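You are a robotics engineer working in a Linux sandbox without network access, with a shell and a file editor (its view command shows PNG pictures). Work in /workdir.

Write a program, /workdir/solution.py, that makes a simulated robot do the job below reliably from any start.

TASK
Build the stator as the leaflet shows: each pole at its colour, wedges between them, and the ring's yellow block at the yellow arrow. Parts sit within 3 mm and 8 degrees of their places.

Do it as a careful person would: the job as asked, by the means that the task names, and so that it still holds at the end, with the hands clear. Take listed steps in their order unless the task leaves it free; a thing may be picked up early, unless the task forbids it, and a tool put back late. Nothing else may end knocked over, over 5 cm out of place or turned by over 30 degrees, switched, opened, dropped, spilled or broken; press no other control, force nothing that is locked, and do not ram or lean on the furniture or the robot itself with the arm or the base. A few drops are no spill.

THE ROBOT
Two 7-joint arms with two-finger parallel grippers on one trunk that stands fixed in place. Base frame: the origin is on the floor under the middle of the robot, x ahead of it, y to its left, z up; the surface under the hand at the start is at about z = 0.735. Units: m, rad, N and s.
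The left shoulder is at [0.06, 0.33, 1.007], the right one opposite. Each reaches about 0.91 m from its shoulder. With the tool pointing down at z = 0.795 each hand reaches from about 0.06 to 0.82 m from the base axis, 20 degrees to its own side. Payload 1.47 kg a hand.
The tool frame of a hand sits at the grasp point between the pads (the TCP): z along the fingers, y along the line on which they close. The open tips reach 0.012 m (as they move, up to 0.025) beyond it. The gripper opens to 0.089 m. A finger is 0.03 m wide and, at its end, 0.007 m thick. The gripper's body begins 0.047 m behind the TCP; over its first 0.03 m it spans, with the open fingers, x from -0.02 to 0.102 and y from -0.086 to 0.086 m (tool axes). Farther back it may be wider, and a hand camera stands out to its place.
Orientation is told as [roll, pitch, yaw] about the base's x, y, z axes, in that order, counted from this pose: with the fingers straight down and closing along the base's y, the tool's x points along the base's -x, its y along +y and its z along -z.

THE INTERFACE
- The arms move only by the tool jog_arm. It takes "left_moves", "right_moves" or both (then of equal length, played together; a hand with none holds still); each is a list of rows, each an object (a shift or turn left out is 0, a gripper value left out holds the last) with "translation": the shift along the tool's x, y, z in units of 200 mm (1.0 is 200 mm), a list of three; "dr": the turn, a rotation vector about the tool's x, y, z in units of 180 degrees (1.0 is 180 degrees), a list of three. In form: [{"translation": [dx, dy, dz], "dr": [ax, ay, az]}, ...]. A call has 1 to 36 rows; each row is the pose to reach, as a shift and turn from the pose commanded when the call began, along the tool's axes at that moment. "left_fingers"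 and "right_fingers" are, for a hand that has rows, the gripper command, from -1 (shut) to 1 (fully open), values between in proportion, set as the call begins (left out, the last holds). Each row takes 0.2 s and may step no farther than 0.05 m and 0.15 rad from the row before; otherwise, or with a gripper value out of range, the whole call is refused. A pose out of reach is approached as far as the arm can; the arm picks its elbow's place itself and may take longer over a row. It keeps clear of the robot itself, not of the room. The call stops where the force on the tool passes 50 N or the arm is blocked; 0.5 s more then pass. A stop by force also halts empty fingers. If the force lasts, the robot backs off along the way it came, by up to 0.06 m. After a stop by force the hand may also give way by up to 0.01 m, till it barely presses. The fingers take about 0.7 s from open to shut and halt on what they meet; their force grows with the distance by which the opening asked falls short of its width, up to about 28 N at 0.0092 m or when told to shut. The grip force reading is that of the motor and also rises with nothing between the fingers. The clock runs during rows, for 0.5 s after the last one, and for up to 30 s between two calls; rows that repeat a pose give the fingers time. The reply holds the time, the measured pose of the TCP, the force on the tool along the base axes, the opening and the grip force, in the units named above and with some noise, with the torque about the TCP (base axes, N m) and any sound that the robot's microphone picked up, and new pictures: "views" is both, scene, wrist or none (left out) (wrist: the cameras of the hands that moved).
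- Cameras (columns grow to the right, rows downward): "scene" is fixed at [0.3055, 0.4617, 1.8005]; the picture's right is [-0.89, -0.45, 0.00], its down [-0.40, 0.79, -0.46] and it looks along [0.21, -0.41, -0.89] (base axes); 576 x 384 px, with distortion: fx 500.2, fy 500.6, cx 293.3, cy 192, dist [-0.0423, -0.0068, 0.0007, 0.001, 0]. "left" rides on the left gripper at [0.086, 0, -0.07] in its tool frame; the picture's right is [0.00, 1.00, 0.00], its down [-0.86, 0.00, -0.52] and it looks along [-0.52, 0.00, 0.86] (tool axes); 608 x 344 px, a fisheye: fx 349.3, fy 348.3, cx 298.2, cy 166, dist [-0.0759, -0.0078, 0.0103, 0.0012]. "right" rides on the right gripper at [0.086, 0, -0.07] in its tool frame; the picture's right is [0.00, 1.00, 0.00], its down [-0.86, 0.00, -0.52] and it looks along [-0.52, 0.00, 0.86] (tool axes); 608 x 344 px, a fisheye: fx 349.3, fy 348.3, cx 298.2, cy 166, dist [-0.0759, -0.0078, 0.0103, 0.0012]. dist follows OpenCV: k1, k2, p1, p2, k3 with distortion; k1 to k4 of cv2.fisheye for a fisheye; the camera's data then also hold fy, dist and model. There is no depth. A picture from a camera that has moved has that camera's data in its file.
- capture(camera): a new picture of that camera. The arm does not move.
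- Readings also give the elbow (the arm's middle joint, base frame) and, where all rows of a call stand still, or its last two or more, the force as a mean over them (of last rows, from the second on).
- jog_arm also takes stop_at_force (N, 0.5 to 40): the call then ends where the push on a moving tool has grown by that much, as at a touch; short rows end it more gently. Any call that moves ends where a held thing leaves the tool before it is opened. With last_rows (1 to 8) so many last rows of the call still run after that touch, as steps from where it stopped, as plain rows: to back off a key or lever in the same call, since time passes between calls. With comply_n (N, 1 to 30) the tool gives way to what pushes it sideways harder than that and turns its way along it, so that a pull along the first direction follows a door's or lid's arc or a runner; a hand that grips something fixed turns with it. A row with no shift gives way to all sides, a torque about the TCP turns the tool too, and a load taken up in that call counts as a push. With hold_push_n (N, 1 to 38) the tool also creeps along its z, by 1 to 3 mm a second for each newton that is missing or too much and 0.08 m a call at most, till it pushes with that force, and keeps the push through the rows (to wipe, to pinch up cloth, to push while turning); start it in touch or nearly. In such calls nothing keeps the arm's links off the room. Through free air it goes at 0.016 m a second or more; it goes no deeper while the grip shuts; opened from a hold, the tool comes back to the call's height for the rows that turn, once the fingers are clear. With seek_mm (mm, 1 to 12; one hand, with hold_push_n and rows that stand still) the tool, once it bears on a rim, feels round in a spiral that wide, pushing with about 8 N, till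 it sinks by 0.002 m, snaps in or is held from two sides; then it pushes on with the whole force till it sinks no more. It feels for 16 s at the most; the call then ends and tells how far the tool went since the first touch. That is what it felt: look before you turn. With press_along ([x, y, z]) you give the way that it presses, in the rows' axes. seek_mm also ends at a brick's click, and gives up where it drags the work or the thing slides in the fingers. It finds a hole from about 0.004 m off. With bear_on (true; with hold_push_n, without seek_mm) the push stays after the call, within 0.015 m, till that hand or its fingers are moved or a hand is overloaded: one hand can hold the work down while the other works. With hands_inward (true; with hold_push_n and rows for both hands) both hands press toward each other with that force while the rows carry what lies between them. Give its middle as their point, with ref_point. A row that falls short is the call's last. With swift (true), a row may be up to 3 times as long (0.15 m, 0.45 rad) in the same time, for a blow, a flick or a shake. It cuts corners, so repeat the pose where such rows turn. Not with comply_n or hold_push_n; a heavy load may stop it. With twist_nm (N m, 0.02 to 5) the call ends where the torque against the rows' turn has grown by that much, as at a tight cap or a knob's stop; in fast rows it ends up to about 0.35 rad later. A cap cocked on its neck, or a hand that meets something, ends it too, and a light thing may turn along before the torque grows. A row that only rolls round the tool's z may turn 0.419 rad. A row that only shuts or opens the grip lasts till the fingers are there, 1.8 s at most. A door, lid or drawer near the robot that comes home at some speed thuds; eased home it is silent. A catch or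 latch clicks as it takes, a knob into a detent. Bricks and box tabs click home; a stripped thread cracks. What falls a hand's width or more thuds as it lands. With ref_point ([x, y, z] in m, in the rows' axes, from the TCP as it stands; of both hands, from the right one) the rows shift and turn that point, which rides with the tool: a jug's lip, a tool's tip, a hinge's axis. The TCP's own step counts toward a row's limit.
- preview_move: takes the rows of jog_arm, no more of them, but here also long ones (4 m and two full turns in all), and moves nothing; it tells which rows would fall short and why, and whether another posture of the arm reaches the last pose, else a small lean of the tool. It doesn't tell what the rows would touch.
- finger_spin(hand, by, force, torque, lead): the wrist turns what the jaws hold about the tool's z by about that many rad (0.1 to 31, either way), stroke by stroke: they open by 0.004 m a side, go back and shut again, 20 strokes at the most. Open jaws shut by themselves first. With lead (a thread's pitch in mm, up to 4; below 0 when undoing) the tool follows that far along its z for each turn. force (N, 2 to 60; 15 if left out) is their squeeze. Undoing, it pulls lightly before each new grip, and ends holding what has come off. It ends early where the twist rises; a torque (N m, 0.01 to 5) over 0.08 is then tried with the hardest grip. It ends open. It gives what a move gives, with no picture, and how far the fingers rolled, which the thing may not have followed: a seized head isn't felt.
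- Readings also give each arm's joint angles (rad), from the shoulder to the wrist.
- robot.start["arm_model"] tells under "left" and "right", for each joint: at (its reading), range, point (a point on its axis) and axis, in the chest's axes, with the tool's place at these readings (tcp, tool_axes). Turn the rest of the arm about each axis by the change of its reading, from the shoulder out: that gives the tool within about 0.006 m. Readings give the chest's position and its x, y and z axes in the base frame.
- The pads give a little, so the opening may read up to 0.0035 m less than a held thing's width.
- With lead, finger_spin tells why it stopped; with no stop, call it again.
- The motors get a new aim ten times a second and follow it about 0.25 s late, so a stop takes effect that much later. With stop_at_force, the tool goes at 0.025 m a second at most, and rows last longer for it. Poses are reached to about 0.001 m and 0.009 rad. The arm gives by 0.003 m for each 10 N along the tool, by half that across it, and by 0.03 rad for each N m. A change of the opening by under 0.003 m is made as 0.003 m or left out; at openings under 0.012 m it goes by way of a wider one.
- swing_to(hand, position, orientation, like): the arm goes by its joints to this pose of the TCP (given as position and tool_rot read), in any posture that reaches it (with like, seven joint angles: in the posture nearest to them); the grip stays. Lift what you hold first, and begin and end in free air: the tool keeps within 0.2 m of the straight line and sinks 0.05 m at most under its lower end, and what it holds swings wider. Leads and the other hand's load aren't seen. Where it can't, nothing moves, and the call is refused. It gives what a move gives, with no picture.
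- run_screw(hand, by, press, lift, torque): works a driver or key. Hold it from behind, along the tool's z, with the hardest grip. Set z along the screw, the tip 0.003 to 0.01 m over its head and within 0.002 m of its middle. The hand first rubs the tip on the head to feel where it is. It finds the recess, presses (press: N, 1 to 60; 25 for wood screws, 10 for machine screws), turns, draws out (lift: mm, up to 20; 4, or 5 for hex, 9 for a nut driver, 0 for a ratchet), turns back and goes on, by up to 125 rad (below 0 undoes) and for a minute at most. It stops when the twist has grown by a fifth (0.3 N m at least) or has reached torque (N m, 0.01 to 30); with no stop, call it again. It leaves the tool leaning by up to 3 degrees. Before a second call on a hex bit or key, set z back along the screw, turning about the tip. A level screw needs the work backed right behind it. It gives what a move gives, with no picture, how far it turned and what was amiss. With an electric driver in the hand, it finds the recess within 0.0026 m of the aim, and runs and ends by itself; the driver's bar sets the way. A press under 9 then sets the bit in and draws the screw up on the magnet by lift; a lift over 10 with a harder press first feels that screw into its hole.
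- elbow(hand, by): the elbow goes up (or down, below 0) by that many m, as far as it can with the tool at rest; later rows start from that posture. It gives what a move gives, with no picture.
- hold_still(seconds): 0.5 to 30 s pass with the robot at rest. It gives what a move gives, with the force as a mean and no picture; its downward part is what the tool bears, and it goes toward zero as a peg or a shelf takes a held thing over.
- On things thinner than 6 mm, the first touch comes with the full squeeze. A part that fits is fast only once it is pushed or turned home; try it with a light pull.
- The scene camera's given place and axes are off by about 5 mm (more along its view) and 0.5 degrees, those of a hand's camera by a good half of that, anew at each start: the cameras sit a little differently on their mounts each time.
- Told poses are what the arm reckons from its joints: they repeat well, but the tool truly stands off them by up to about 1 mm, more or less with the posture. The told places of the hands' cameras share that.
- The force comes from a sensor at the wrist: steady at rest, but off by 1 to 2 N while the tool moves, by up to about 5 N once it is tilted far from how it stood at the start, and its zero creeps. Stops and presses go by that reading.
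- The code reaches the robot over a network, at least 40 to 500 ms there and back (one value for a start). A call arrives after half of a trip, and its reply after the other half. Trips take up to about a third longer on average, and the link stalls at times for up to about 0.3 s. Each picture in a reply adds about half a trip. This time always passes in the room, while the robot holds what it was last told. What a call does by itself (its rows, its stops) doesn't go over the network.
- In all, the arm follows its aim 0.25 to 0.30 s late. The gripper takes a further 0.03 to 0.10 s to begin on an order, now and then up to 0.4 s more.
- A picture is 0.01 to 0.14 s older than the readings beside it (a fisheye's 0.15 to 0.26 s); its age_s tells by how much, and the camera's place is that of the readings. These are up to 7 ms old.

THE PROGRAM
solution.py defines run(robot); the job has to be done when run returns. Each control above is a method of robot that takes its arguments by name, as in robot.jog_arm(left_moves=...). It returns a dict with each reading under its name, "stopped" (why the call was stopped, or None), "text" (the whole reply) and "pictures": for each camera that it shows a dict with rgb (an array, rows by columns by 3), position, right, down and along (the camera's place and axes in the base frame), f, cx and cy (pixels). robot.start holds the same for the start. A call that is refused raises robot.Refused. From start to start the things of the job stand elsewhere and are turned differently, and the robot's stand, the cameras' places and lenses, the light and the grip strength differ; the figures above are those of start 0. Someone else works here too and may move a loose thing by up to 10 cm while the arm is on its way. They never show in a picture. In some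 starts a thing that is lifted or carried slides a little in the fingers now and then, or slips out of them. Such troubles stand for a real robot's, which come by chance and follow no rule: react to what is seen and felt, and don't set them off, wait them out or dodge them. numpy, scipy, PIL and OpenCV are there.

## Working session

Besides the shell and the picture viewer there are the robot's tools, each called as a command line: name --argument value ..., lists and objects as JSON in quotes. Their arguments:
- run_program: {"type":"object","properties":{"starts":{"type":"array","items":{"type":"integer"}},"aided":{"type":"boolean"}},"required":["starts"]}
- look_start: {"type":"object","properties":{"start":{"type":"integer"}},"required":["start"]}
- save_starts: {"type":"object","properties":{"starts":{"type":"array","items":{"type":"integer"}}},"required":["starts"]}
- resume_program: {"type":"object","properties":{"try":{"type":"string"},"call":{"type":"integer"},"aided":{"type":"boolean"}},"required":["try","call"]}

Start 0 reads:
clock: 0.0
left_position: [0.3531, 0.6024, 1.0997]
left_tool_rot: [0.0, 0.002, 0.002]
left_contact_force: [0.0, 0.0, 0.0]
left_ft_torque: [0.0, 0.0, 0.0]
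left_opening: 0.0888
left_gripper_force: 0.0
left_joint angles: [-0.918, -0.26, 0.145, 1.929, 0.037, 1.473, 2.36]
left_elbow: [0.05, 0.305, 1.303]
right_position: [0.438, -0.1499, 1.0252]
right_tool_rot: [0.0, 0.0, 0.0]
right_contact_force: [0.0, 0.0, 0.0]
right_ft_torque: [0.0, 0.0, 0.0]
right_opening: 0.0888
right_gripper_force: 0.1
right_joint angles: [1.454, -0.339, -0.883, 2.079, -0.269, 1.293, -2.466]
right_elbow: [0.0932, -0.4, 1.294]
chest position: [-0.0001, 0.0, 1.007]
chest axes: [[1.0, 0.0004, 0.0], [-0.0004, 1.0, 0.0], [0.0, 0.0, 1.0]]
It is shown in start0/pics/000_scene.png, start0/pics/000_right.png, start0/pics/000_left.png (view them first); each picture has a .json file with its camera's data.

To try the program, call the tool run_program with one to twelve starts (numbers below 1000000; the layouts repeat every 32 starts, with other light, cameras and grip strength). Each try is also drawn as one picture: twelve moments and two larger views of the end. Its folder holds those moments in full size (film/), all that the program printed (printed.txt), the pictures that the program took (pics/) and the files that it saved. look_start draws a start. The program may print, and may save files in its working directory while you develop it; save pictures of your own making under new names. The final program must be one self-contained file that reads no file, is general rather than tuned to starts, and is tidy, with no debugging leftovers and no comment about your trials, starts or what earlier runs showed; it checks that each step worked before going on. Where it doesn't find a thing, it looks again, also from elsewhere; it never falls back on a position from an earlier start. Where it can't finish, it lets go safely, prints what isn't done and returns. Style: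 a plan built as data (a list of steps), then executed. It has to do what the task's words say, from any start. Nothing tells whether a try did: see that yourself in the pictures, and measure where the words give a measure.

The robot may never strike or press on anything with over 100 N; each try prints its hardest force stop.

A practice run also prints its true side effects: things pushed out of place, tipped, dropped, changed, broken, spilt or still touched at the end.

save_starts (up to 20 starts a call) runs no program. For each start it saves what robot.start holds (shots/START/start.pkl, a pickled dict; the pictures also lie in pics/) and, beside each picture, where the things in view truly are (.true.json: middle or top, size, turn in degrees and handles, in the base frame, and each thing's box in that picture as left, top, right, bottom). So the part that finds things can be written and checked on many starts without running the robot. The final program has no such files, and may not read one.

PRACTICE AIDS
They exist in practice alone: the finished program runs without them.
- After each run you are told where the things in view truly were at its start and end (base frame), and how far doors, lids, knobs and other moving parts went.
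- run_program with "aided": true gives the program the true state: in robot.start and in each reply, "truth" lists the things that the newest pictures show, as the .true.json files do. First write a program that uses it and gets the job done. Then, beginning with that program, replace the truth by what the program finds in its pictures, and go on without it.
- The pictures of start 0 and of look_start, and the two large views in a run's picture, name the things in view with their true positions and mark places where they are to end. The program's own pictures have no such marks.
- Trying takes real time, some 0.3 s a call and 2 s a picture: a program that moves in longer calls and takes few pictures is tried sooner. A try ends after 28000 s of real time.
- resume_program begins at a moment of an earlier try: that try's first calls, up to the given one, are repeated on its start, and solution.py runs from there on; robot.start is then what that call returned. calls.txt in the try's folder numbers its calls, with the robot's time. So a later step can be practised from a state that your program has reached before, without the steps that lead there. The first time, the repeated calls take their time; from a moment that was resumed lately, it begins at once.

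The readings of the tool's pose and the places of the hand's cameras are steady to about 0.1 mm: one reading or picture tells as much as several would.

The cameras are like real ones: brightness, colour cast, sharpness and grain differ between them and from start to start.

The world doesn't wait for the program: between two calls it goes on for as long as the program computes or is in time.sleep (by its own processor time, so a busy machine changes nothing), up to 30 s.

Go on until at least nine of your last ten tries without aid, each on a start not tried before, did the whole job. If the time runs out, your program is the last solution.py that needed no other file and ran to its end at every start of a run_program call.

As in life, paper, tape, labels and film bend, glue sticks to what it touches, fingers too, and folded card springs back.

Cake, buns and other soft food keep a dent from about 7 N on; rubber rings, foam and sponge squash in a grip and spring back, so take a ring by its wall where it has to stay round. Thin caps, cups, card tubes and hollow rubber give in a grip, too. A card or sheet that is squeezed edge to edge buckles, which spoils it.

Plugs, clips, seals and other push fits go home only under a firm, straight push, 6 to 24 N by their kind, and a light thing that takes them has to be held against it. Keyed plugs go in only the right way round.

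```bash
cd /workdir; ls -laR . | head -50; cat start0/pics/*.json; nproc; free -g; python3 -V; python3 -c "import cv2, scipy, numpy; print(cv2.__version__, scipy.__version__, numpy.__version__)"
```

```text
.:
total 16
drwxr-xr-x  4 agent agent 4096 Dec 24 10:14 .
drwxr-xr-x 22 root  root  4096 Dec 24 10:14 ..
drwxr-xr-x  2 agent agent 4096 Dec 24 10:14 pics
drwxr-xr-x  3 agent agent 4096 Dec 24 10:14 start0

./pics:
total 8
drwxr-xr-x 2 agent agent 4096 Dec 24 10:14 .
drwxr-xr-x 4 agent agent 4096 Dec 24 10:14 ..

./start0:
total 12
drwxr-xr-x 3 agent agent 4096 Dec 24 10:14 .
drwxr-xr-x 4 agent agent 4096 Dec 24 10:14 ..
drwxr-xr-x 2 agent agent 4096 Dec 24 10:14 pics

./start0/pics:
total 928
drwxr-xr-x 2 agent agent   4096 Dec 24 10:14 .
drwxr-xr-x 3 agent agent   4096 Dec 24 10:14 ..
-rw-r--r-- 1 agent agent    272 Jan  1  1970 000_left.json
-rw-r--r-- 1 agent agent 320440 Jan  1  1970 000_left.png
-rw-r--r-- 1 agent agent    272 Jan  1  1970 000_right.json
-rw-r--r-- 1 agent agent 293592 Jan  1  1970 000_right.png
-rw-r--r-- 1 agent agent    277 Jan  1  1970 000_scene.json
-rw-r--r-- 1 agent agent 309679 Jan  1  1970 000_scene.png
{"position": [0.2659, 0.6019, 1.1693], "right": [-0.0021, 1.0, -0.0003], "down": [0.8565, 0.0019, 0.5162], "along": [0.5162, 0.0007, -0.8565], "f": 349.3, "cx": 298.2, "cy": 166.0, "fy": 348.3, "dist": [-0.0759, -0.0078, 0.0103, 0.0012], "model": "fisheye", "age_s": 0.22}{"position": [0.3521, -0.149, 1.0947], "right": [-0.0007, 1.0, 0.0005], "down": [0.8557, 0.0004, 0.5174], "along": [0.5174, 0.0008, -0.8557], "f": 349.3, "cx": 298.2, "cy": 166.0, "fy": 348.3, "dist": [-0.0759, -0.0078, 0.0103, 0.0012], "model": "fisheye", "age_s": 0.205}{"position": [0.3055, 0.4617, 1.8005], "right": [-0.8936, -0.4489, 0.0], "down": [-0.3979, 0.7922, -0.4627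], "along": [0.2077, -0.4135, -0.8865], "f": 500.2, "cx": 293.3, "cy": 192.0, "fy": 500.6, "dist": [-0.0423, -0.0068, 0.0007, 0.001, 0], "model": "radial", "age_s": 0.121}2
               total        used        free      shared  buff/cache   available
Mem:               3           0           3           0           0           3
Swap:              0           0           0
Python 3.13.15
4.12.0 1.16.1 2.3.5
```

View /workdir/start0/pics/000_scene.png

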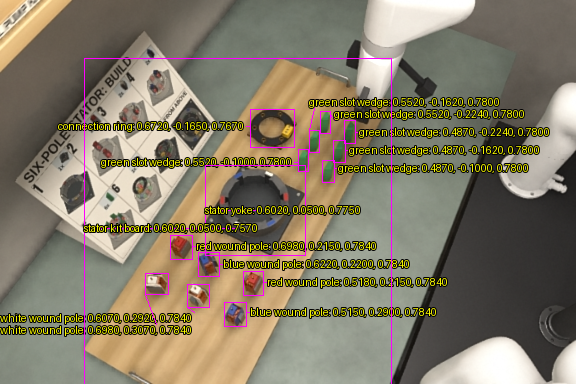

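View /workdir/start0/pics/000_right.png

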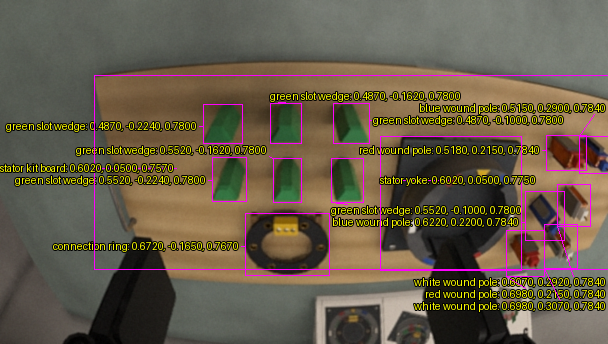

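View /workdir/start0/pics/000_left.png

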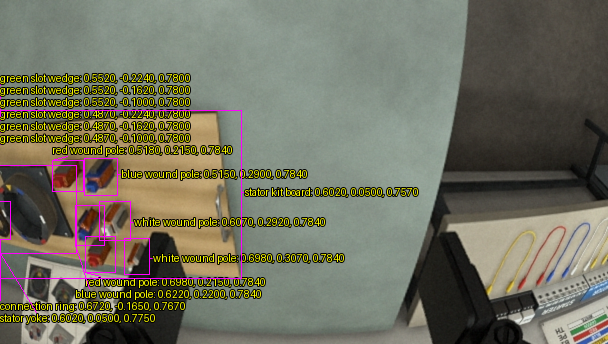

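save_starts --starts '[0,1,2,3,4,5,6,7,8,9,10,11,12,13,14,15]'

```text
shots/0: start.pkl, pics/000_scene.true.json, pics/000_right.true.json, pics/000_left.true.json
shots/1: start.pkl, pics/000_scene.true.json, pics/000_right.true.json, pics/000_left.true.json
shots/2: start.pkl, pics/000_scene.true.json, pics/000_right.true.json, pics/000_left.true.json
shots/3: start.pkl, pics/000_scene.true.json, pics/000_right.true.json, pics/000_left.true.json
shots/4: start.pkl, pics/000_scene.true.json, pics/000_right.true.json, pics/000_left.true.json
shots/5: start.pkl, pics/000_scene.true.json, pics/000_right.true.json, pics/000_left.true.json
shots/6: start.pkl, pics/000_scene.true.json, pics/000_right.true.json, pics/000_left.true.json
shots/7: start.pkl, pics/000_scene.true.json, pics/000_right.true.json, pics/000_left.true.json
shots/8: start.pkl, pics/000_scene.true.json, pics/000_right.true.json, pics/000_left.true.json
shots/9: start.pkl, pics/000_scene.true.json, pics/000_right.true.json, pics/000_left.true.json
shots/10: start.pkl, pics/000_scene.true.json, pics/000_right.true.json, pics/000_left.true.json
shots/11: start.pkl, pics/000_scene.true.json, pics/000_right.true.json, pics/000_left.true.json
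shots/12: start.pkl, pics/000_scene.true.json, pics/000_right.true.json, pics/000_left.true.json
shots/13: start.pkl, pics/000_scene.true.json, pics/000_right.true.json, pics/000_left.true.json
shots/14: start.pkl, pics/000_scene.true.json, pics/000_right.true.json, pics/000_left.true.json
shots/15: start.pkl, pics/000_scene.true.json, pics/000_right.true.json, pics/000_left.true.json
```

look_start --start 1

```text
clock: 0.0
left_position: [0.4646, 0.6506, 1.007]
left_tool_rot: [0.0, 0.0, 0.0]
left_contact_force: [0.0, 0.0, 0.0]
left_ft_torque: [0.0, 0.0, 0.0]
left_opening: 0.0888
left_gripper_force: 0.2
left_joint angles: [-0.522, 0.134, -0.157, 1.765, 0.023, 1.244, 2.456]
left_elbow: [0.134, 0.3831, 1.2899]
right_position: [0.4544, -0.2568, 1.0125]
right_tool_rot: [0.0, 0.002, -0.002]
right_contact_force: [0.0, 0.0, 0.0]
right_ft_torque: [0.0, 0.0, 0.0]
right_opening: 0.0888
right_gripper_force: 0.0
right_joint angles: [1.513, -0.651, -1.056, 2.14, -0.565, 1.393, -2.466]
right_elbow: [0.097, -0.489, 1.2562]
chest position: [-0.0, -0.0, 1.007]
chest axes: [[1.0, 0.0004, 0.0], [-0.0004, 1.0, 0.0], [0.0, 0.0, 1.0]]
pictures: runs/002_start1/pics/000_scene.png, runs/002_start1/pics/000_right.png, runs/002_start1/pics/000_left.png
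```

```bash
cd /workdir; ls -R shots/0; cat shots/0/pics/000_scene.true.json; python3 -c "
import pickle
s=pickle.load(open('shots/0/start.pkl','rb'))
for k,v in s.items():
    if k=='pictures':
        for c,p in v.items(): print(c,{a:(b if a!='rgb' else b.shape) for a,b in p.items()})
    else: print(k,v)
"
```

```text
shots/0:
pics
start.pkl

shots/0/pics:
000_left.json
000_left.png
000_left.true.json
000_right.json
000_right.png
000_right.true.json
000_scene.json
000_scene.png
000_scene.true.json
{"time_s": 0.0, "things": [{"name": "red wound pole", "centre": [0.518, 0.215, 0.784], "size": [0.033, 0.033, 0.075], "yaw": -90.0, "tilt": 0, "foot_top_z": [0.747, 0.822], "box": [243, 271, 263, 295]}, {"name": "green slot wedge", "centre": [0.487, -0.1, 0.78], "size": [0.028, 0.016, 0.066], "yaw": -90.0, "tilt": 0, "foot_top_z": [0.747, 0.812], "box": [322, 160, 334, 182]}, {"name": "white wound pole", "centre": [0.607, 0.292, 0.784], "size": [0.033, 0.033, 0.075], "yaw": 0.0, "tilt": 0, "foot_top_z": [0.747, 0.822], "box": [187, 284, 209, 307]}, {"name": "green slot wedge", "centre": [0.487, -0.162, 0.78], "size": [0.028, 0.016, 0.066], "yaw": -90.0, "tilt": 0, "foot_top_z": [0.747, 0.812], "box": [333, 140, 345, 162]}, {"name": "blue wound pole", "centre": [0.515, 0.29, 0.784], "size": [0.033, 0.033, 0.075], "yaw": 90.0, "tilt": 0, "foot_top_z": [0.747, 0.822], "box": [224, 302, 246, 326]}, {"name": "green slot wedge", "centre": [0.487, -0.224, 0.78], "size": [0.028, 0.016, 0.066], "yaw": -90.0, "tilt": 0, "foot_top_z": [0.747, 0.812], "box": [344, 120, 355, 143]}, {"name": "red wound pole", "centre": [0.698, 0.215, 0.784], "size": [0.033, 0.033, 0.075], "yaw": -90.0, "tilt": 0, "foot_top_z": [0.747, 0.822], "box": [170, 235, 192, 259]}, {"name": "green slot wedge", "centre":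 [0.552, -0.1, 0.78], "size": [0.028, 0.016, 0.066], "yaw": -90.0, "tilt": 0, "foot_top_z": [0.747, 0.812], "box": [298, 149, 308, 171]}, {"name": "white wound pole", "centre": [0.698, 0.307, 0.784], "size": [0.033, 0.033, 0.075], "yaw": -157.0, "tilt": 0, "foot_top_z": [0.747, 0.822], "box": [145, 273, 168, 294]}, {"name": "green slot wedge", "centre": [0.552, -0.162, 0.78], "size": [0.028, 0.016, 0.066], "yaw": -90.0, "tilt": 0, "foot_top_z": [0.747, 0.812], "box": [309, 130, 319, 152]}, {"name": "blue wound pole", "centre": [0.622, 0.22, 0.784], "size": [0.033, 0.033, 0.075], "yaw": 143.0, "tilt": 0, "foot_top_z": [0.747, 0.822], "box": [198, 252, 219, 276]}, {"name": "green slot wedge", "centre": [0.552, -0.224, 0.78], "size": [0.028, 0.016, 0.066], "yaw": -90.0, "tilt": 0, "foot_top_z": [0.747, 0.812], "box": [320, 111, 330, 133]}, {"name": "connection ring", "centre": [0.672, -0.165, 0.767], "size": [0.11, 0.108, 0.02], "yaw": -90.0, "tilt": 0, "foot_top_z": [0.757, 0.777], "box": [250, 109, 294, 147]}, {"name": "stator yoke", "centre": [0.602, 0.05, 0.775], "size": [0.172, 0.172, 0.057], "yaw": -90.0, "tilt": 0, "foot_top_z": [0.747, 0.804], "box": [205, 165, 305, 255]}, {"name": "stator kit board", "centre": [0.602, 0.05, 0.757], "size": [0.88, 0.33, 0.045], "yaw": -90.0, "tilt": 0, "foot_top_z": [0.735, 0.78], "box": [84, 58, 391, 393]}]}stopped None
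text clock: 0.0
left_position: [0.3531, 0.6024, 1.0997]
left_tool_rot: [0.0, 0.002, 0.002]
left_contact_force: [0.0, 0.0, 0.0]
left_ft_torque: [0.0, 0.0, 0.0]
left_opening: 0.0888
left_gripper_force: 0.0
left_joint angles: [-0.918, -0.26, 0.145, 1.929, 0.037, 1.473, 2.36]
left_elbow: [0.05, 0.305, 1.303]
right_position: [0.438, -0.1499, 1.0252]
right_tool_rot: [0.0, 0.0, 0.0]
right_contact_force: [0.0, 0.0, 0.0]
right_ft_torque: [0.0, 0.0, 0.0]
right_opening: 0.0888
right_gripper_force: 0.1
right_joint angles: [1.454, -0.339, -0.883, 2.079, -0.269, 1.293, -2.466]
right_elbow: [0.0932, -0.4, 1.294]
chest position: [-0.0001, 0.0, 1.007]
chest axes: [[1.0, 0.0004, 0.0], [-0.0004, 1.0, 0.0], [0.0, 0.0, 1.0]]
clock 0.0
left_position [0.3531, 0.6024, 1.0997]
left_tool_rot [0.0, 0.002, 0.002]
left_contact_force [0.0, 0.0, 0.0]
left_ft_torque [0.0, 0.0, 0.0]
left_opening 0.0888
left_gripper_force 0.0
left_joint angles [-0.918, -0.26, 0.145, 1.929, 0.037, 1.473, 2.36]
left_elbow [0.05, 0.305, 1.303]
right_position [0.438, -0.1499, 1.0252]
right_tool_rot [0.0, 0.0, 0.0]
right_contact_force [0.0, 0.0, 0.0]
right_ft_torque [0.0, 0.0, 0.0]
right_opening 0.0888
right_gripper_force 0.1
right_joint angles [1.454, -0.339, -0.883, 2.079, -0.269, 1.293, -2.466]
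right_elbow [0.0932, -0.4, 1.294]
chest position [-0.0001, 0.0, 1.007]
chest axes [[1.0, 0.0004, 0.0], [-0.0004, 1.0, 0.0], [0.0, 0.0, 1.0]]
scene {'position': array([0.3055, 0.4617, 1.8005]), 'right': array([-0.8936, -0.4489,  0.    ]), 'down': array([-0.3979,  0.7922, -0.4627]), 'along': array([ 0.2077, -0.4135, -0.8865]), 'f': 500.2, 'cx': 293.3, 'cy': 192.0, 'fy': 500.6, 'dist': array([-0.0423, -0.0068,  0.0007,  0.001 ,  0.    ]), 'model': 'radial', 'age_s': 0.121, 'rgb': (384, 576, 3)}
right {'position': array([ 0.3521, -0.149 ,  1.0947]), 'right': array([-7.e-04,  1.e+00,  5.e-04]), 'down': array([8.557e-01, 4.000e-04, 5.174e-01]), 'along': array([ 5.174e-01,  8.000e-04, -8.557e-01]), 'f': 349.3, 'cx': 298.2, 'cy': 166.0, 'fy': 348.3, 'dist': array([-0.0759, -0.0078,  0.0103,  0.0012]), 'model': 'fisheye', 'age_s': 0.205, 'rgb': (344, 608, 3)}
left {'position': array([0.2659, 0.6019, 1.1693]), 'right': array([-2.1e-03,  1.0e+00, -3.0e-04]), 'down': array([0.8565, 0.0019, 0.5162]), 'along': array([ 5.162e-01,  7.000e-04, -8.565e-01]), 'f': 349.3, 'cx': 298.2, 'cy': 166.0, 'fy': 348.3, 'dist': array([-0.0759, -0.0078,  0.0103,  0.0012]), 'model': 'fisheye', 'age_s': 0.22, 'rgb': (344, 608, 3)}
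arm_model {'left': {'at': [-0.91822, -0.26075, 0.14416, 1.92841, 0.03648, 1.47253, 2.36003], 'range': [[-3.05433, 3.05433], [-2.02458, 2.05949], [-3.05433, 3.05433], [-0.05236, 3.15905], [-3.05433, 3.05433], [-1.65806, 3.10669], [-3.05433, 3.05433]], 'point': [[0.06, 0.33, 0.0], [0.06, 0.33, 0.0], [0.0141, 0.27, 0.2831], [0.0506, 0.3053, 0.2965], [0.2998, 0.549, 0.3396], [0.2998, 0.549, 0.3396], [0.3535, 0.6026, 0.2425]], 'axis': [[0.0, 0.0, -1.0], [-0.7945, 0.6073, 0.0], [0.1565, 0.2048, -0.9662], [-0.702, 0.7112, 0.037], [-0.7056, -0.7016, 0.0992], [-0.7051, 0.7092, 0.0008], [0.0013, 0.0002, 1.0]], 'slides': [False, False, False, False, False, False, False], 'tcp': [0.3533, 0.6025, 0.0927], 'tool_axes': [[-1.0, -0.001, 0.0013], [-0.001, 1.0, -0.0002], [-0.0013, -0.0002, -1.0]]}, 'right': {'at': [1.45386, -0.33807, -0.88349, 2.07834, -0.2693, 1.29259, -2.4665], 'range': [[-3.05433, 3.05433], [-2.02458, 2.05949], [-3.05433, 3.05433], [-0.05236, 3.15905], [-3.05433, 3.05433], [-1.65806, 3.10669], [-3.05433, 3.05433]], 'point': [[0.06, -0.33, 0.0], [0.06, -0.33, 0.0], [0.0487, -0.4265, 0.2764], [0.0926, -0.4, 0.2875], [0.3787, -0.1975, 0.2652], [0.3787, -0.1975, 0.2652], [0.438, -0.15, 0.1682]], 'axis': [[0.0, 0.0, 1.0], [-0.9932, 0.1166, 0.0], [-0.0387, -0.3294, 0.9434], [-0.5452, 0.7982, 0.2564], [0.7507, 0.6009, -0.2746], [-0.6248, 0.7808, 0.0005], [-0.0002, 0.0005, -1.0]], 'slides': [False, False, False, False, False, False, False], 'tcp': [0.4379, -0.1499, 0.0184], 'tool_axes': [[-1.0, 0.0002, 0.0002], [0.0002, 1.0, 0.0005], [-0.0002, 0.0005, -1.0]]}}
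```

View /workdir/runs/002_start1/pics/000_scene.png

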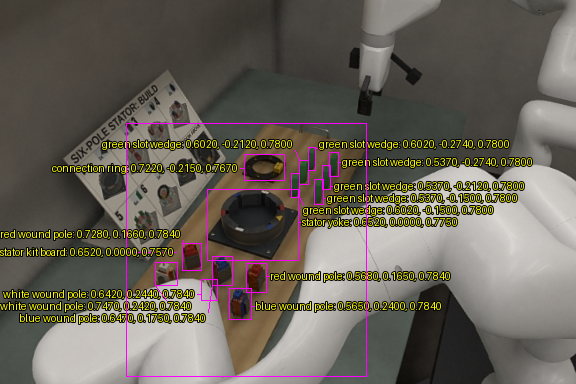

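save_starts --starts '[16,17,18,19,20,21,22,23,24,25,26,27,28,29,30,31]'

```text
shots/16: start.pkl, pics/000_scene.true.json, pics/000_right.true.json, pics/000_left.true.json
shots/17: start.pkl, pics/000_scene.true.json, pics/000_right.true.json, pics/000_left.true.json
shots/18: start.pkl, pics/000_scene.true.json, pics/000_right.true.json, pics/000_left.true.json
shots/19: start.pkl, pics/000_scene.true.json, pics/000_right.true.json, pics/000_left.true.json
shots/20: start.pkl, pics/000_scene.true.json, pics/000_right.true.json, pics/000_left.true.json
shots/21: start.pkl, pics/000_scene.true.json, pics/000_right.true.json, pics/000_left.true.json
shots/22: start.pkl, pics/000_scene.true.json, pics/000_right.true.json, pics/000_left.true.json
shots/23: start.pkl, pics/000_scene.true.json, pics/000_right.true.json, pics/000_left.true.json
shots/24: start.pkl, pics/000_scene.true.json, pics/000_right.true.json, pics/000_left.true.json
shots/25: start.pkl, pics/000_scene.true.json, pics/000_right.true.json, pics/000_left.true.json
shots/26: start.pkl, pics/000_scene.true.json, pics/000_right.true.json, pics/000_left.true.json
shots/27: start.pkl, pics/000_scene.true.json, pics/000_right.true.json, pics/000_left.true.json
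shots/28: start.pkl, pics/000_scene.true.json, pics/000_right.true.json, pics/000_left.true.json
shots/29: start.pkl, pics/000_scene.true.json, pics/000_right.true.json, pics/000_left.true.json
shots/30: start.pkl, pics/000_scene.true.json, pics/000_right.true.json, pics/000_left.true.json
shots/31: start.pkl, pics/000_scene.true.json, pics/000_right.true.json, pics/000_left.true.json
```

```bash
cd /workdir; mkdir -p dev view; cat > dev/summary.py <<'E'
import pickle, json, glob
import numpy as np
for i in range(32):
    s=pickle.load(open(f'shots/{i}/start.pkl','rb'))
    th={}
    allt=[]
    for c in ['scene','left','right']:
        for t in json.load(open(f'shots/{i}/pics/000_{c}.true.json'))['things']:
            th[(t['name'],tuple(t['centre']))]=t
    print('==',i,'L',s['left_position'],s['left_tool_rot'],'R',s['right_position'],s['right_tool_rot'],'cam',s['pictures']['scene']['position'], s['chest position'], len(th))
    for k in sorted(th):
        t=th[k]
        if 'wedge' in t['name']: continue
        print('   ',t['name'],t['centre'],t['yaw'],t['size'],t['tilt'])
    print('    wedges',[(t['centre'][:2],t['yaw']) for t in th.values() if 'wedge' in t['name']])
E
python3 dev/summary.py | head -150
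```

```text
== 0 L [0.3531, 0.6024, 1.0997] [0.0, 0.002, 0.002] R [0.438, -0.1499, 1.0252] [0.0, 0.0, 0.0] cam [0.3055 0.4617 1.8005] [-0.0001, 0.0, 1.007] 15
    blue wound pole [0.515, 0.29, 0.784] 90.0 [0.033, 0.033, 0.075] 0
    blue wound pole [0.622, 0.22, 0.784] 143.0 [0.033, 0.033, 0.075] 0
    connection ring [0.672, -0.165, 0.767] -90.0 [0.11, 0.108, 0.02] 0
    red wound pole [0.518, 0.215, 0.784] -90.0 [0.033, 0.033, 0.075] 0
    red wound pole [0.698, 0.215, 0.784] -90.0 [0.033, 0.033, 0.075] 0
    stator kit board [0.602, 0.05, 0.757] -90.0 [0.88, 0.33, 0.045] 0
    stator yoke [0.602, 0.05, 0.775] -90.0 [0.172, 0.172, 0.057] 0
    white wound pole [0.607, 0.292, 0.784] 0.0 [0.033, 0.033, 0.075] 0
    white wound pole [0.698, 0.307, 0.784] -157.0 [0.033, 0.033, 0.075] 0
    wedges [([0.487, -0.1], -90.0), ([0.487, -0.162], -90.0), ([0.487, -0.224], -90.0), ([0.552, -0.1], -90.0), ([0.552, -0.162], -90.0), ([0.552, -0.224], -90.0)]
== 1 L [0.4646, 0.6506, 1.007] [0.0, 0.0, 0.0] R [0.4544, -0.2568, 1.0125] [0.0, 0.002, -0.002] cam [0.2308 0.7798 1.6284] [-0.0, -0.0, 1.007] 15
    blue wound pole [0.565, 0.24, 0.784] 90.0 [0.033, 0.033, 0.075] 0
    blue wound pole [0.647, 0.175, 0.784] -119.0 [0.033, 0.033, 0.075] 0
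    connection ring [0.722, -0.215, 0.767] -90.0 [0.11, 0.108, 0.02] 0
    red wound pole [0.568, 0.165, 0.784] -90.0 [0.033, 0.033, 0.075] 0
    red wound pole [0.728, 0.166, 0.784] -136.0 [0.033, 0.033, 0.075] 0
    stator kit board [0.652, 0.0, 0.757] -90.0 [0.88, 0.33, 0.045] 0
    stator yoke [0.652, 0.0, 0.775] -90.0 [0.172, 0.172, 0.057] 0
    white wound pole [0.642, 0.244, 0.784] 137.0 [0.033, 0.033, 0.075] 0
    white wound pole [0.747, 0.242, 0.784] 0.0 [0.033, 0.033, 0.075] 0
    wedges [([0.537, -0.15], -90.0), ([0.537, -0.212], -90.0), ([0.537, -0.274], -90.0), ([0.602, -0.15], -90.0), ([0.602, -0.212], -90.0), ([0.602, -0.274], -90.0)]
== 2 L [0.4532, 0.0935, 1.0243] [0.0, 0.0, 0.0] R [0.3944, -0.2422, 1.087] [0.0, 0.0, 0.0] cam [0.0834 0.5225 1.3345] [0.0001, -0.0, 1.0072] 15
    blue wound pole [0.515, 0.19, 0.784] 90.0 [0.033, 0.033, 0.075] 0
    blue wound pole [0.605, 0.115, 0.784] 90.0 [0.033, 0.033, 0.075] 0
    connection ring [0.672, -0.265, 0.767] -90.0 [0.11, 0.108, 0.02] 0
    red wound pole [0.518, 0.115, 0.784] -90.0 [0.033, 0.033, 0.075] 0
    red wound pole [0.698, 0.115, 0.784] -90.0 [0.033, 0.033, 0.075] 0
    stator kit board [0.602, -0.05, 0.757] -90.0 [0.88, 0.33, 0.045] 0
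    stator yoke [0.602, -0.05, 0.775] -90.0 [0.172, 0.172, 0.057] 0
    white wound pole [0.616, 0.207, 0.784] 71.0 [0.033, 0.033, 0.075] 0
    white wound pole [0.697, 0.192, 0.784] 0.0 [0.033, 0.033, 0.075] 0
    wedges [([0.487, -0.2], -90.0), ([0.487, -0.262], -90.0), ([0.487, -0.324], -90.0), ([0.552, -0.2], -90.0), ([0.552, -0.262], -90.0), ([0.552, -0.324], -90.0)]
== 3 L [0.4523, 0.0975, 1.041] [0.002, 0.002, 0.0] R [0.4203, -0.2835, 1.1058] [0.002, -0.001, 0.0] cam [0.1756 0.5664 1.3269] [-0.0, -0.0001, 1.007] 15
    blue wound pole [0.501, 0.178, 0.784] 14.0 [0.033, 0.033, 0.075] 0
    blue wound pole [0.622, 0.129, 0.784] -107.0 [0.033, 0.033, 0.075] 0
    connection ring [0.672, -0.265, 0.767] -90.0 [0.11, 0.108, 0.02] 0
    red wound pole [0.518, 0.115, 0.784] -90.0 [0.033, 0.033, 0.075] 0
    red wound pole [0.687, 0.122, 0.784] -18.0 [0.033, 0.033, 0.075] 0
    stator kit board [0.602, -0.05, 0.757] -90.0 [0.88, 0.33, 0.045] 0
    stator yoke [0.602, -0.05, 0.775] -90.0 [0.172, 0.172, 0.057] 0
    white wound pole [0.607, 0.192, 0.784] 0.0 [0.033, 0.033, 0.075] 0
    white wound pole [0.697, 0.192, 0.784] 0.0 [0.033, 0.033, 0.075] 0
    wedges [([0.487, -0.2], -90.0), ([0.487, -0.262], -90.0), ([0.487, -0.324], -90.0), ([0.552, -0.2], -90.0), ([0.552, -0.262], -90.0), ([0.552, -0.324], -90.0)]
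== 4 L [0.4881, 0.618, 1.0194] [0.0, 0.0, 0.0] R [0.4687, -0.3376, 1.0172] [0.004, 0.0, 0.0] cam [ 0.4494 -0.7076  1.4149] [-0.0001, -0.0001, 1.0071] 15
    blue wound pole [0.565, 0.19, 0.784] 90.0 [0.033, 0.033, 0.075] 0
    blue wound pole [0.675, 0.117, 0.784] 162.0 [0.033, 0.033, 0.075] 0
    connection ring [0.722, -0.265, 0.767] -90.0 [0.11, 0.108, 0.02] 0
    red wound pole [0.568, 0.115, 0.784] -90.0 [0.033, 0.033, 0.075] 0
    red wound pole [0.748, 0.115, 0.784] -90.0 [0.033, 0.033, 0.075] 0
    stator kit board [0.652, -0.05, 0.757] -90.0 [0.88, 0.33, 0.045] 0
    stator yoke [0.652, -0.05, 0.775] -90.0 [0.172, 0.172, 0.057] 0
    white wound pole [0.657, 0.192, 0.784] 0.0 [0.033, 0.033, 0.075] 0
    white wound pole [0.738, 0.2, 0.784] 75.0 [0.033, 0.033, 0.075] 0
    wedges [([0.537, -0.2], -90.0), ([0.537, -0.262], -90.0), ([0.537, -0.324], -90.0), ([0.602, -0.2], -90.0), ([0.602, -0.262], -90.0), ([0.602, -0.324], -90.0)]
== 5 L [0.4611, 0.039, 0.9778] [0.0, 0.0, 0.002] R [0.3545, -0.2974, 1.1068] [-0.002, 0.0, 0.002] cam [-0.0572  0.695   2.1631] [0.0001, -0.0002, 1.007] 15
    blue wound pole [0.529, 0.147, 0.784] 117.0 [0.033, 0.033, 0.075] 0
    blue wound pole [0.605, 0.065, 0.784] 90.0 [0.033, 0.033, 0.075] 0
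    connection ring [0.672, -0.315, 0.767] -90.0 [0.11, 0.108, 0.02] 0
    red wound pole [0.518, 0.065, 0.784] -90.0 [0.033, 0.033, 0.075] 0
    red wound pole [0.694, 0.075, 0.784] -100.0 [0.033, 0.033, 0.075] 0
    stator kit board [0.602, -0.1, 0.757] -90.0 [0.88, 0.33, 0.045] 0
    stator yoke [0.602, -0.1, 0.775] -90.0 [0.172, 0.172, 0.057] 0
    white wound pole [0.607, 0.142, 0.784] 0.0 [0.033, 0.033, 0.075] 0
    white wound pole [0.697, 0.142, 0.784] 0.0 [0.033, 0.033, 0.075] 0
    wedges [([0.487, -0.25], -90.0), ([0.487, -0.312], -90.0), ([0.487, -0.374], -90.0), ([0.552, -0.25], -90.0), ([0.552, -0.312], -90.0), ([0.552, -0.374], -90.0)]
== 6 L [0.4486, 0.1145, 1.0039] [0.0, 0.0, 0.0] R [0.4318, -0.3143, 1.0486] [0.0, 0.0, 0.001] cam [ 0.3271 -0.7967  1.3408] [-0.0001, -0.0, 1.007] 15
    blue wound pole [0.626, 0.122, 0.784] -168.0 [0.033, 0.033, 0.075] 0
    blue wound pole [0.723, 0.061, 0.784] -167.0 [0.033, 0.033, 0.075] 0
    connection ring [0.772, -0.315, 0.767] -90.0 [0.11, 0.108, 0.02] 0
    red wound pole [0.618, 0.065, 0.784] -90.0 [0.033, 0.033, 0.075] 0
    red wound pole [0.808, 0.052, 0.784] 137.0 [0.033, 0.033, 0.075] 0
    stator kit board [0.702, -0.1, 0.757] -90.0 [0.88, 0.33, 0.045] 0
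    stator yoke [0.702, -0.1, 0.775] -90.0 [0.172, 0.172, 0.057] 0
    white wound pole [0.707, 0.142, 0.784] 0.0 [0.033, 0.033, 0.075] 0
    white wound pole [0.797, 0.142, 0.784] 0.0 [0.033, 0.033, 0.075] 0
    wedges [([0.587, -0.25], -90.0), ([0.587, -0.312], -90.0), ([0.587, -0.374], -90.0), ([0.652, -0.25], -90.0), ([0.652, -0.312], -90.0), ([0.652, -0.374], -90.0)]
== 7 L [0.4637, 0.2648, 1.0285] [0.0, 0.0, 0.0] R [0.5882, -0.2627, 0.9997] [0.0, 0.0, 0.0] cam [ 0.0465 -0.526   1.824 ] [0.0, 0.0001, 1.007] 15
    blue wound pole [0.565, 0.34, 0.784] 90.0 [0.033, 0.033, 0.075] 0
    blue wound pole [0.675, 0.25, 0.784] -164.0 [0.033, 0.033, 0.075] 0
    connection ring [0.722, -0.115, 0.767] -90.0 [0.11, 0.108, 0.02] 0
    red wound pole [0.568, 0.265, 0.784] -90.0 [0.033, 0.033, 0.075] 0
    red wound pole [0.748, 0.265, 0.784] -90.0 [0.033, 0.033, 0.075] 0
    stator kit board [0.652, 0.1, 0.757] -90.0 [0.88, 0.33, 0.045] 0
    stator yoke [0.652, 0.1, 0.775] -90.0 [0.172, 0.172, 0.057] 0
    white wound pole [0.657, 0.342, 0.784] 0.0 [0.033, 0.033, 0.075] 0
    white wound pole [0.76, 0.339, 0.784] 27.0 [0.033, 0.033, 0.075] 0
    wedges [([0.537, -0.05], -90.0), ([0.537, -0.112], -90.0), ([0.537, -0.174], -90.0), ([0.602, -0.05], -90.0), ([0.602, -0.112], -90.0), ([0.602, -0.174], -90.0)]
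== 8 L [0.4447, 0.1288, 1.0123] [0.0, 0.0, 0.0] R [0.3958, -0.2395, 1.0722] [0.0, 0.0, 0.002] cam [ 0.3501 -0.0962  1.7413] [0.0, -0.0, 1.007] 15
    blue wound pole [0.515, 0.24, 0.784] 90.0 [0.033, 0.033, 0.075] 0
    blue wound pole [0.605, 0.165, 0.784] 90.0 [0.033, 0.033, 0.075] 0
    connection ring [0.672, -0.215, 0.767] -90.0 [0.11, 0.108, 0.02] 0
    red wound pole [0.534, 0.178, 0.784] -5.0 [0.033, 0.033, 0.075] 0
    red wound pole [0.698, 0.165, 0.784] -90.0 [0.033, 0.033, 0.075] 0
    stator kit board [0.602, 0.0, 0.757] -90.0 [0.88, 0.33, 0.045] 0
    stator yoke [0.602, 0.0, 0.775] -90.0 [0.172, 0.172, 0.057] 0
    white wound pole [0.607, 0.242, 0.784] 0.0 [0.033, 0.033, 0.075] 0
    white wound pole [0.681, 0.224, 0.784] 46.0 [0.033, 0.033, 0.075] 0
    wedges [([0.487, -0.15], -90.0), ([0.487, -0.212], -90.0), ([0.487, -0.274], -90.0), ([0.552, -0.15], -90.0), ([0.552, -0.212], -90.0), ([0.552, -0.274], -90.0)]
== 9 L [0.4023, 0.2286, 1.0545] [0.0, 0.0, 0.0] R [0.3753, -0.1112, 1.0823] [0.0, 0.0, 0.002] cam [0.4166 0.6494 1.5178] [-0.0001, 0.0002, 1.0071] 15
    blue wound pole [0.565, 0.34, 0.784] 90.0 [0.033, 0.033, 0.075] 0
    blue wound pole [0.655, 0.265, 0.784] 90.0 [0.033, 0.033, 0.075] 0
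    connection ring [0.722, -0.115, 0.767] -90.0 [0.11, 0.108, 0.02] 0
    red wound pole [0.578, 0.255, 0.784] 65.0 [0.033, 0.033, 0.075] 0
    red wound pole [0.748, 0.265, 0.784] -90.0 [0.033, 0.033, 0.075] 0
    stator kit board [0.652, 0.1, 0.757] -90.0 [0.88, 0.33, 0.045] 0
    stator yoke [0.652, 0.1, 0.775] -90.0 [0.172, 0.172, 0.057] 0
    white wound pole [0.657, 0.342, 0.784] 0.0 [0.033, 0.033, 0.075] 0
    white wound pole [0.747, 0.342, 0.784] 0.0 [0.033, 0.033, 0.075] 0
    wedges [([0.537, -0.05], -90.0), ([0.537, -0.112], -90.0), ([0.537, -0.174], -90.0), ([0.602, -0.05], -90.0), ([0.602, -0.112], -90.0), ([0.602, -0.174], -90.0)]
== 10 L [0.465, 0.6496, 1.0618] [0.0, 0.0, 0.0] R [0.4225, -0.1889, 1.014] [0.0, 0.0, 0.001] cam [0.245  0.7497 1.6783] [0.0002, 0.0001, 1.0069] 15
    blue wound pole [0.523, 0.225, 0.784] -149.0 [0.033, 0.033, 0.075] 0
    blue wound pole [0.605, 0.165, 0.784] 90.0 [0.033, 0.033, 0.075] 0
    connection ring [0.672, -0.215, 0.767] -90.0 [0.11, 0.108, 0.02] 0
    red wound pole [0.518, 0.165, 0.784] -90.0 [0.033, 0.033, 0.075] 0
    red wound pole [0.714, 0.178, 0.784] 125.0 [0.033, 0.033, 0.075] 0
    stator kit board [0.602, 0.0, 0.757] -90.0 [0.88, 0.33, 0.045] 0
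    stator yoke [0.602, 0.0, 0.775] -90.0 [0.172, 0.172, 0.057] 0
    white wound pole [0.607, 0.242, 0.784] 0.0 [0.033, 0.033, 0.075] 0
    white wound pole [0.697, 0.242, 0.784] 0.0 [0.033, 0.033, 0.075] 0
    wedges [([0.487, -0.15], -90.0), ([0.487, -0.212], -90.0), ([0.487, -0.274], -90.0), ([0.552, -0.15], -90.0), ([0.552, -0.212], -90.0), ([0.552, -0.274], -90.0)]
== 11 L [0.331, 0.6249, 1.0688] [0.0, 0.0, 0.002] R [0.4284, -0.1746, 1.027] [0.0, 0.0, 0.0] cam [0.2507 0.6946 1.6791] [0.0002, 0.0001, 1.0068] 14
    blue wound pole [0.565, 0.34, 0.784] 90.0 [0.033, 0.033, 0.075] 0
    blue wound pole [0.655, 0.265, 0.784] 90.0 [0.033, 0.033, 0.075] 0
    connection ring [0.722, -0.115, 0.767] -90.0 [0.11, 0.108, 0.02] 0
    red wound pole [0.568, 0.265, 0.784] -90.0 [0.033, 0.033, 0.075] 0
    red wound pole [0.748, 0.265, 0.784] -90.0 [0.033, 0.033, 0.075] 0
    stator yoke [0.652, 0.1, 0.775] -90.0 [0.172, 0.172, 0.057] 0
    white wound pole [0.657, 0.342, 0.784] 0.0 [0.033, 0.033, 0.075] 0
    white wound pole [0.766, 0.351, 0.784] -155.0 [0.033, 0.033, 0.075] 0
    wedges [([0.537, -0.05], -90.0), ([0.537, -0.112], -90.0), ([0.537, -0.174], -90.0), ([0.602, -0.05], -90.0), ([0.602, -0.112], -90.0), ([0.602, -0.174], -90.0)]
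== 12 L [0.3778, 0.1034, 1.0937] [0.0, 0.0, 0.002] R [0.3924, -0.2452, 1.1043] [0.0, -0.002, 0.002] cam [ 0.3754 -0.7082  1.3501] [-0.0, -0.0001, 1.0069] 15
    blue wound pole [0.515, 0.24, 0.784] 90.0 [0.033, 0.033, 0.075] 0
    blue wound pole [0.605, 0.165, 0.784] 90.0 [0.033, 0.033, 0.075] 0
    connection ring [0.672, -0.215, 0.767] -90.0 [0.11, 0.108, 0.02] 0
    red wound pole [0.518, 0.165, 0.784] -90.0 [0.033, 0.033, 0.075] 0
    red wound pole [0.698, 0.165, 0.784] -90.0 [0.033, 0.033, 0.075] 0
    stator kit board [0.602, 0.0, 0.757] -90.0 [0.88, 0.33, 0.045] 0
    stator yoke [0.602, 0.0, 0.775] -90.0 [0.172, 0.172, 0.057] 0
    white wound pole [0.607, 0.242, 0.784] 0.0 [0.033, 0.033, 0.075] 0
    white wound pole [0.703, 0.248, 0.784] 50.0 [0.033, 0.033, 0.075] 0
    wedges [([0.487, -0.15], -90.0), ([0.487, -0.212], -90.0), ([0.487, -0.274], -90.0), ([0.552, -0.15], -90.0), ([0.552, -0.212], -90.0), ([0.552, -0.274], -90.0)]
== 13 L [0.4646, 0.2636, 1.0222] [-0.002, -0.004, 0.0] R [0.373, -0.1187, 1.1041] [0.002, 0.0, 0.002] cam [ 0.3929 -0.605   1.3396] [-0.0003, -0.0, 1.0068] 15
    blue wound pole [0.565, 0.34, 0.784] 90.0 [0.033, 0.033, 0.075] 0
    blue wound pole [0.666, 0.284, 0.784] 87.0 [0.033, 0.033, 0.075] 0
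    connection ring [0.722, -0.115, 0.767] -90.0 [0.11, 0.108, 0.02] 0
    red wound pole [0.568, 0.265, 0.784] -90.0 [0.033, 0.033, 0.075] 0
    red wound pole [0.748, 0.265, 0.784] -90.0 [0.033, 0.033, 0.075] 0
    stator kit board [0.652, 0.1, 0.757] -90.0 [0.88, 0.33, 0.045] 0
    stator yoke [0.652, 0.1, 0.775] -90.0 [0.172, 0.172, 0.057] 0Traceback (most recent call last):
  File "/workdir/dev/summary.py", line 14, in <module>
    print('   ',t['name'],t['centre'],t['yaw'],t['size'],t['tilt'])
    ~~~~~^^^^^^^^^^^^^^^^^^^^^^^^^^^^^^^^^^^^^^^^^^^^^^^^^^^^^^^^^^
BrokenPipeError: [Errno 32] Broken pipe
```

```bash
cd /workdir; python3 dev/summary.py | grep -E "==|yoke" | awk '{printf "%s", $0; if (NR%2==0) print ""}' | cut -c1-230 | sed 's/\[0.172.*//' ; python3 - <<'E'
import pickle,cv2,numpy as np
ims=[]
for i in range(32):
    s=pickle.load(open(f'/workdir/shots/{i}/start.pkl','rb'))
    im=s['pictures']['scene']['rgb'][:,:,::-1].copy()
    cv2.putText(im,str(i),(5,25),0,0.8,(0,255,255),2)
    ims.append(im)
for k in range(2):
    g=np.vstack([np.hstack(ims[k*16+r*4:k*16+r*4+4]) for r in range(4)])
    cv2.imwrite(f'/workdir/view/scenes{k}.png',cv2.resize(g,None,fx=0.85,fy=0.85,interpolation=cv2.INTER_AREA))
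E
```

```text
== 0 L [0.3531, 0.6024, 1.0997] [0.0, 0.002, 0.002] R [0.438, -0.1499, 1.0252] [0.0, 0.0, 0.0] cam [0.3055 0.4617 1.8005] [-0.0001, 0.0, 1.007] 15    stator yoke [0.602, 0.05, 0.775] -90.0 
== 1 L [0.4646, 0.6506, 1.007] [0.0, 0.0, 0.0] R [0.4544, -0.2568, 1.0125] [0.0, 0.002, -0.002] cam [0.2308 0.7798 1.6284] [-0.0, -0.0, 1.007] 15    stator yoke [0.652, 0.0, 0.775] -90.0 
== 2 L [0.4532, 0.0935, 1.0243] [0.0, 0.0, 0.0] R [0.3944, -0.2422, 1.087] [0.0, 0.0, 0.0] cam [0.0834 0.5225 1.3345] [0.0001, -0.0, 1.0072] 15    stator yoke [0.602, -0.05, 0.775] -90.0 
== 3 L [0.4523, 0.0975, 1.041] [0.002, 0.002, 0.0] R [0.4203, -0.2835, 1.1058] [0.002, -0.001, 0.0] cam [0.1756 0.5664 1.3269] [-0.0, -0.0001, 1.007] 15    stator yoke [0.602, -0.05, 0.775] -90.0 
== 4 L [0.4881, 0.618, 1.0194] [0.0, 0.0, 0.0] R [0.4687, -0.3376, 1.0172] [0.004, 0.0, 0.0] cam [ 0.4494 -0.7076  1.4149] [-0.0001, -0.0001, 1.0071] 15    stator yoke [0.652, -0.05, 0.775] -90.0 
== 5 L [0.4611, 0.039, 0.9778] [0.0, 0.0, 0.002] R [0.3545, -0.2974, 1.1068] [-0.002, 0.0, 0.002] cam [-0.0572  0.695   2.1631] [0.0001, -0.0002, 1.007] 15    stator yoke [0.602, -0.1, 0.775] -90.0 
== 6 L [0.4486, 0.1145, 1.0039] [0.0, 0.0, 0.0] R [0.4318, -0.3143, 1.0486] [0.0, 0.0, 0.001] cam [ 0.3271 -0.7967  1.3408] [-0.0001, -0.0, 1.007] 15    stator yoke [0.702, -0.1, 0.775] -90.0 
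== 7 L [0.4637, 0.2648, 1.0285] [0.0, 0.0, 0.0] R [0.5882, -0.2627, 0.9997] [0.0, 0.0, 0.0] cam [ 0.0465 -0.526   1.824 ] [0.0, 0.0001, 1.007] 15    stator yoke [0.652, 0.1, 0.775] -90.0 
== 8 L [0.4447, 0.1288, 1.0123] [0.0, 0.0, 0.0] R [0.3958, -0.2395, 1.0722] [0.0, 0.0, 0.002] cam [ 0.3501 -0.0962  1.7413] [0.0, -0.0, 1.007] 15    stator yoke [0.602, 0.0, 0.775] -90.0 
== 9 L [0.4023, 0.2286, 1.0545] [0.0, 0.0, 0.0] R [0.3753, -0.1112, 1.0823] [0.0, 0.0, 0.002] cam [0.4166 0.6494 1.5178] [-0.0001, 0.0002, 1.0071] 15    stator yoke [0.652, 0.1, 0.775] -90.0 
== 10 L [0.465, 0.6496, 1.0618] [0.0, 0.0, 0.0] R [0.4225, -0.1889, 1.014] [0.0, 0.0, 0.001] cam [0.245  0.7497 1.6783] [0.0002, 0.0001, 1.0069] 15    stator yoke [0.602, 0.0, 0.775] -90.0 
== 11 L [0.331, 0.6249, 1.0688] [0.0, 0.0, 0.002] R [0.4284, -0.1746, 1.027] [0.0, 0.0, 0.0] cam [0.2507 0.6946 1.6791] [0.0002, 0.0001, 1.0068] 14    stator yoke [0.652, 0.1, 0.775] -90.0 
== 12 L [0.3778, 0.1034, 1.0937] [0.0, 0.0, 0.002] R [0.3924, -0.2452, 1.1043] [0.0, -0.002, 0.002] cam [ 0.3754 -0.7082  1.3501] [-0.0, -0.0001, 1.0069] 15    stator yoke [0.602, 0.0, 0.775] -90.0 
== 13 L [0.4646, 0.2636, 1.0222] [-0.002, -0.004, 0.0] R [0.373, -0.1187, 1.1041] [0.002, 0.0, 0.002] cam [ 0.3929 -0.605   1.3396] [-0.0003, -0.0, 1.0068] 15    stator yoke [0.652, 0.1, 0.775] -90.0 
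== 14 L [0.3649, 0.1423, 1.1061] [0.0, 0.0, 0.0] R [0.3978, -0.2351, 1.081] [-0.002, 0.0, 0.009] cam [0.3615 0.4685 1.588 ] [0.0001, 0.0, 1.0069] 14    stator yoke [0.602, 0.0, 0.775] -90.0 
== 15 L [0.4371, 0.1524, 1.0441] [0.0, 0.0, 0.0] R [0.4166, -0.2013, 1.0135] [0.0, -0.002, 0.004] cam [ 0.3279 -0.6988  1.3264] [0.0, 0.0, 1.0072] 15    stator yoke [0.652, 0.0, 0.775] -90.0 
== 16 L [0.3894, 0.5573, 1.105] [0.0, 0.002, -0.001] R [0.3873, -0.2524, 1.0684] [0.0, 0.001, 0.002] cam [ 0.4117 -0.5826  1.5952] [0.0001, -0.0001, 1.007] 13== 17 L [0.443, 0.1352, 1.0256] [0.0, 0.002, 0.0] R [0.4043, -0.2252, 1.
    stator yoke [0.602, 0.0, 0.775] -90.0 
    stator yoke [0.702, -0.05, 0.775] -90.0 
== 20 L [0.3594, 0.1555, 1.0881] [0.0, 0.0, 0.002] R [0.3915, -0.246, 1.0965] [0.0, 0.0, 0.002] cam [ 0.3293 -0.6332  1.4224] [-0.0001, -0.0002, 1.0069] 13== 21 L [0.3718, 0.1225, 1.0958] [0.0, 0.0, 0.0] R [0.4497, -0.3429, 1.0181
    stator yoke [0.602, -0.05, 0.775] -90.0 
    stator yoke [0.652, 0.1, 0.775] -90.0 
    stator yoke [0.652, -0.1, 0.775] -90.0 
    stator yoke [0.602, 0.0, 0.775] -90.0 
== 26 L [0.4512, 0.1032, 1.0522] [0.0, 0.0, 0.0] R [0.402, -0.229, 1.0947] [0.0, 0.0, 0.002] cam [-0.0281  1.0947  1.9085] [0.0001, 0.0, 1.0071] 15    stator yoke [0.602, 0.0, 0.775] -90.0 
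== 27 L [0.4945, 0.1011, 1.0266] [0.0, 0.0, 0.002] R [0.3809, -0.2626, 1.0942] [0.0, -0.002, -0.002] cam [0.065  0.4479 1.8874] [0.0, 0.0001, 1.0071] 15    stator yoke [0.602, -0.05, 0.775] -90.0 
== 28 L [0.3921, 0.5535, 1.1062] [0.002, 0.002, 0.0] R [0.4077, -0.2765, 1.0667] [-0.002, 0.0, 0.002] cam [-0.0207  0.691   1.417 ] [-0.0002, -0.0, 1.0069] 14    stator yoke [0.652, -0.05, 0.775] -90.0 
== 29 L [0.4854, 0.6224, 1.0281] [0.0, 0.0, 0.0] R [0.4404, -0.2794, 1.0073] [0.0, 0.0, -0.002] cam [0.3829 0.6752 1.7312] [0.0, 0.0, 1.007] 15    stator yoke [0.702, -0.05, 0.775] -90.0 
== 30 L [0.3911, 0.5558, 1.0759] [0.0, -0.004, 0.002] R [0.3944, -0.2419, 1.0872] [-0.002, -0.001, 0.002] cam [ 0.4347 -0.6233  1.5407] [0.0, 0.0, 1.007] 13== 31 L [0.4486, 0.1144, 1.0043] [0.0, 0.0, 0.002] R [0.3999, -0.2332, 1.0
    stator yoke [0.602, 0.0, 0.775] -90.0 
```

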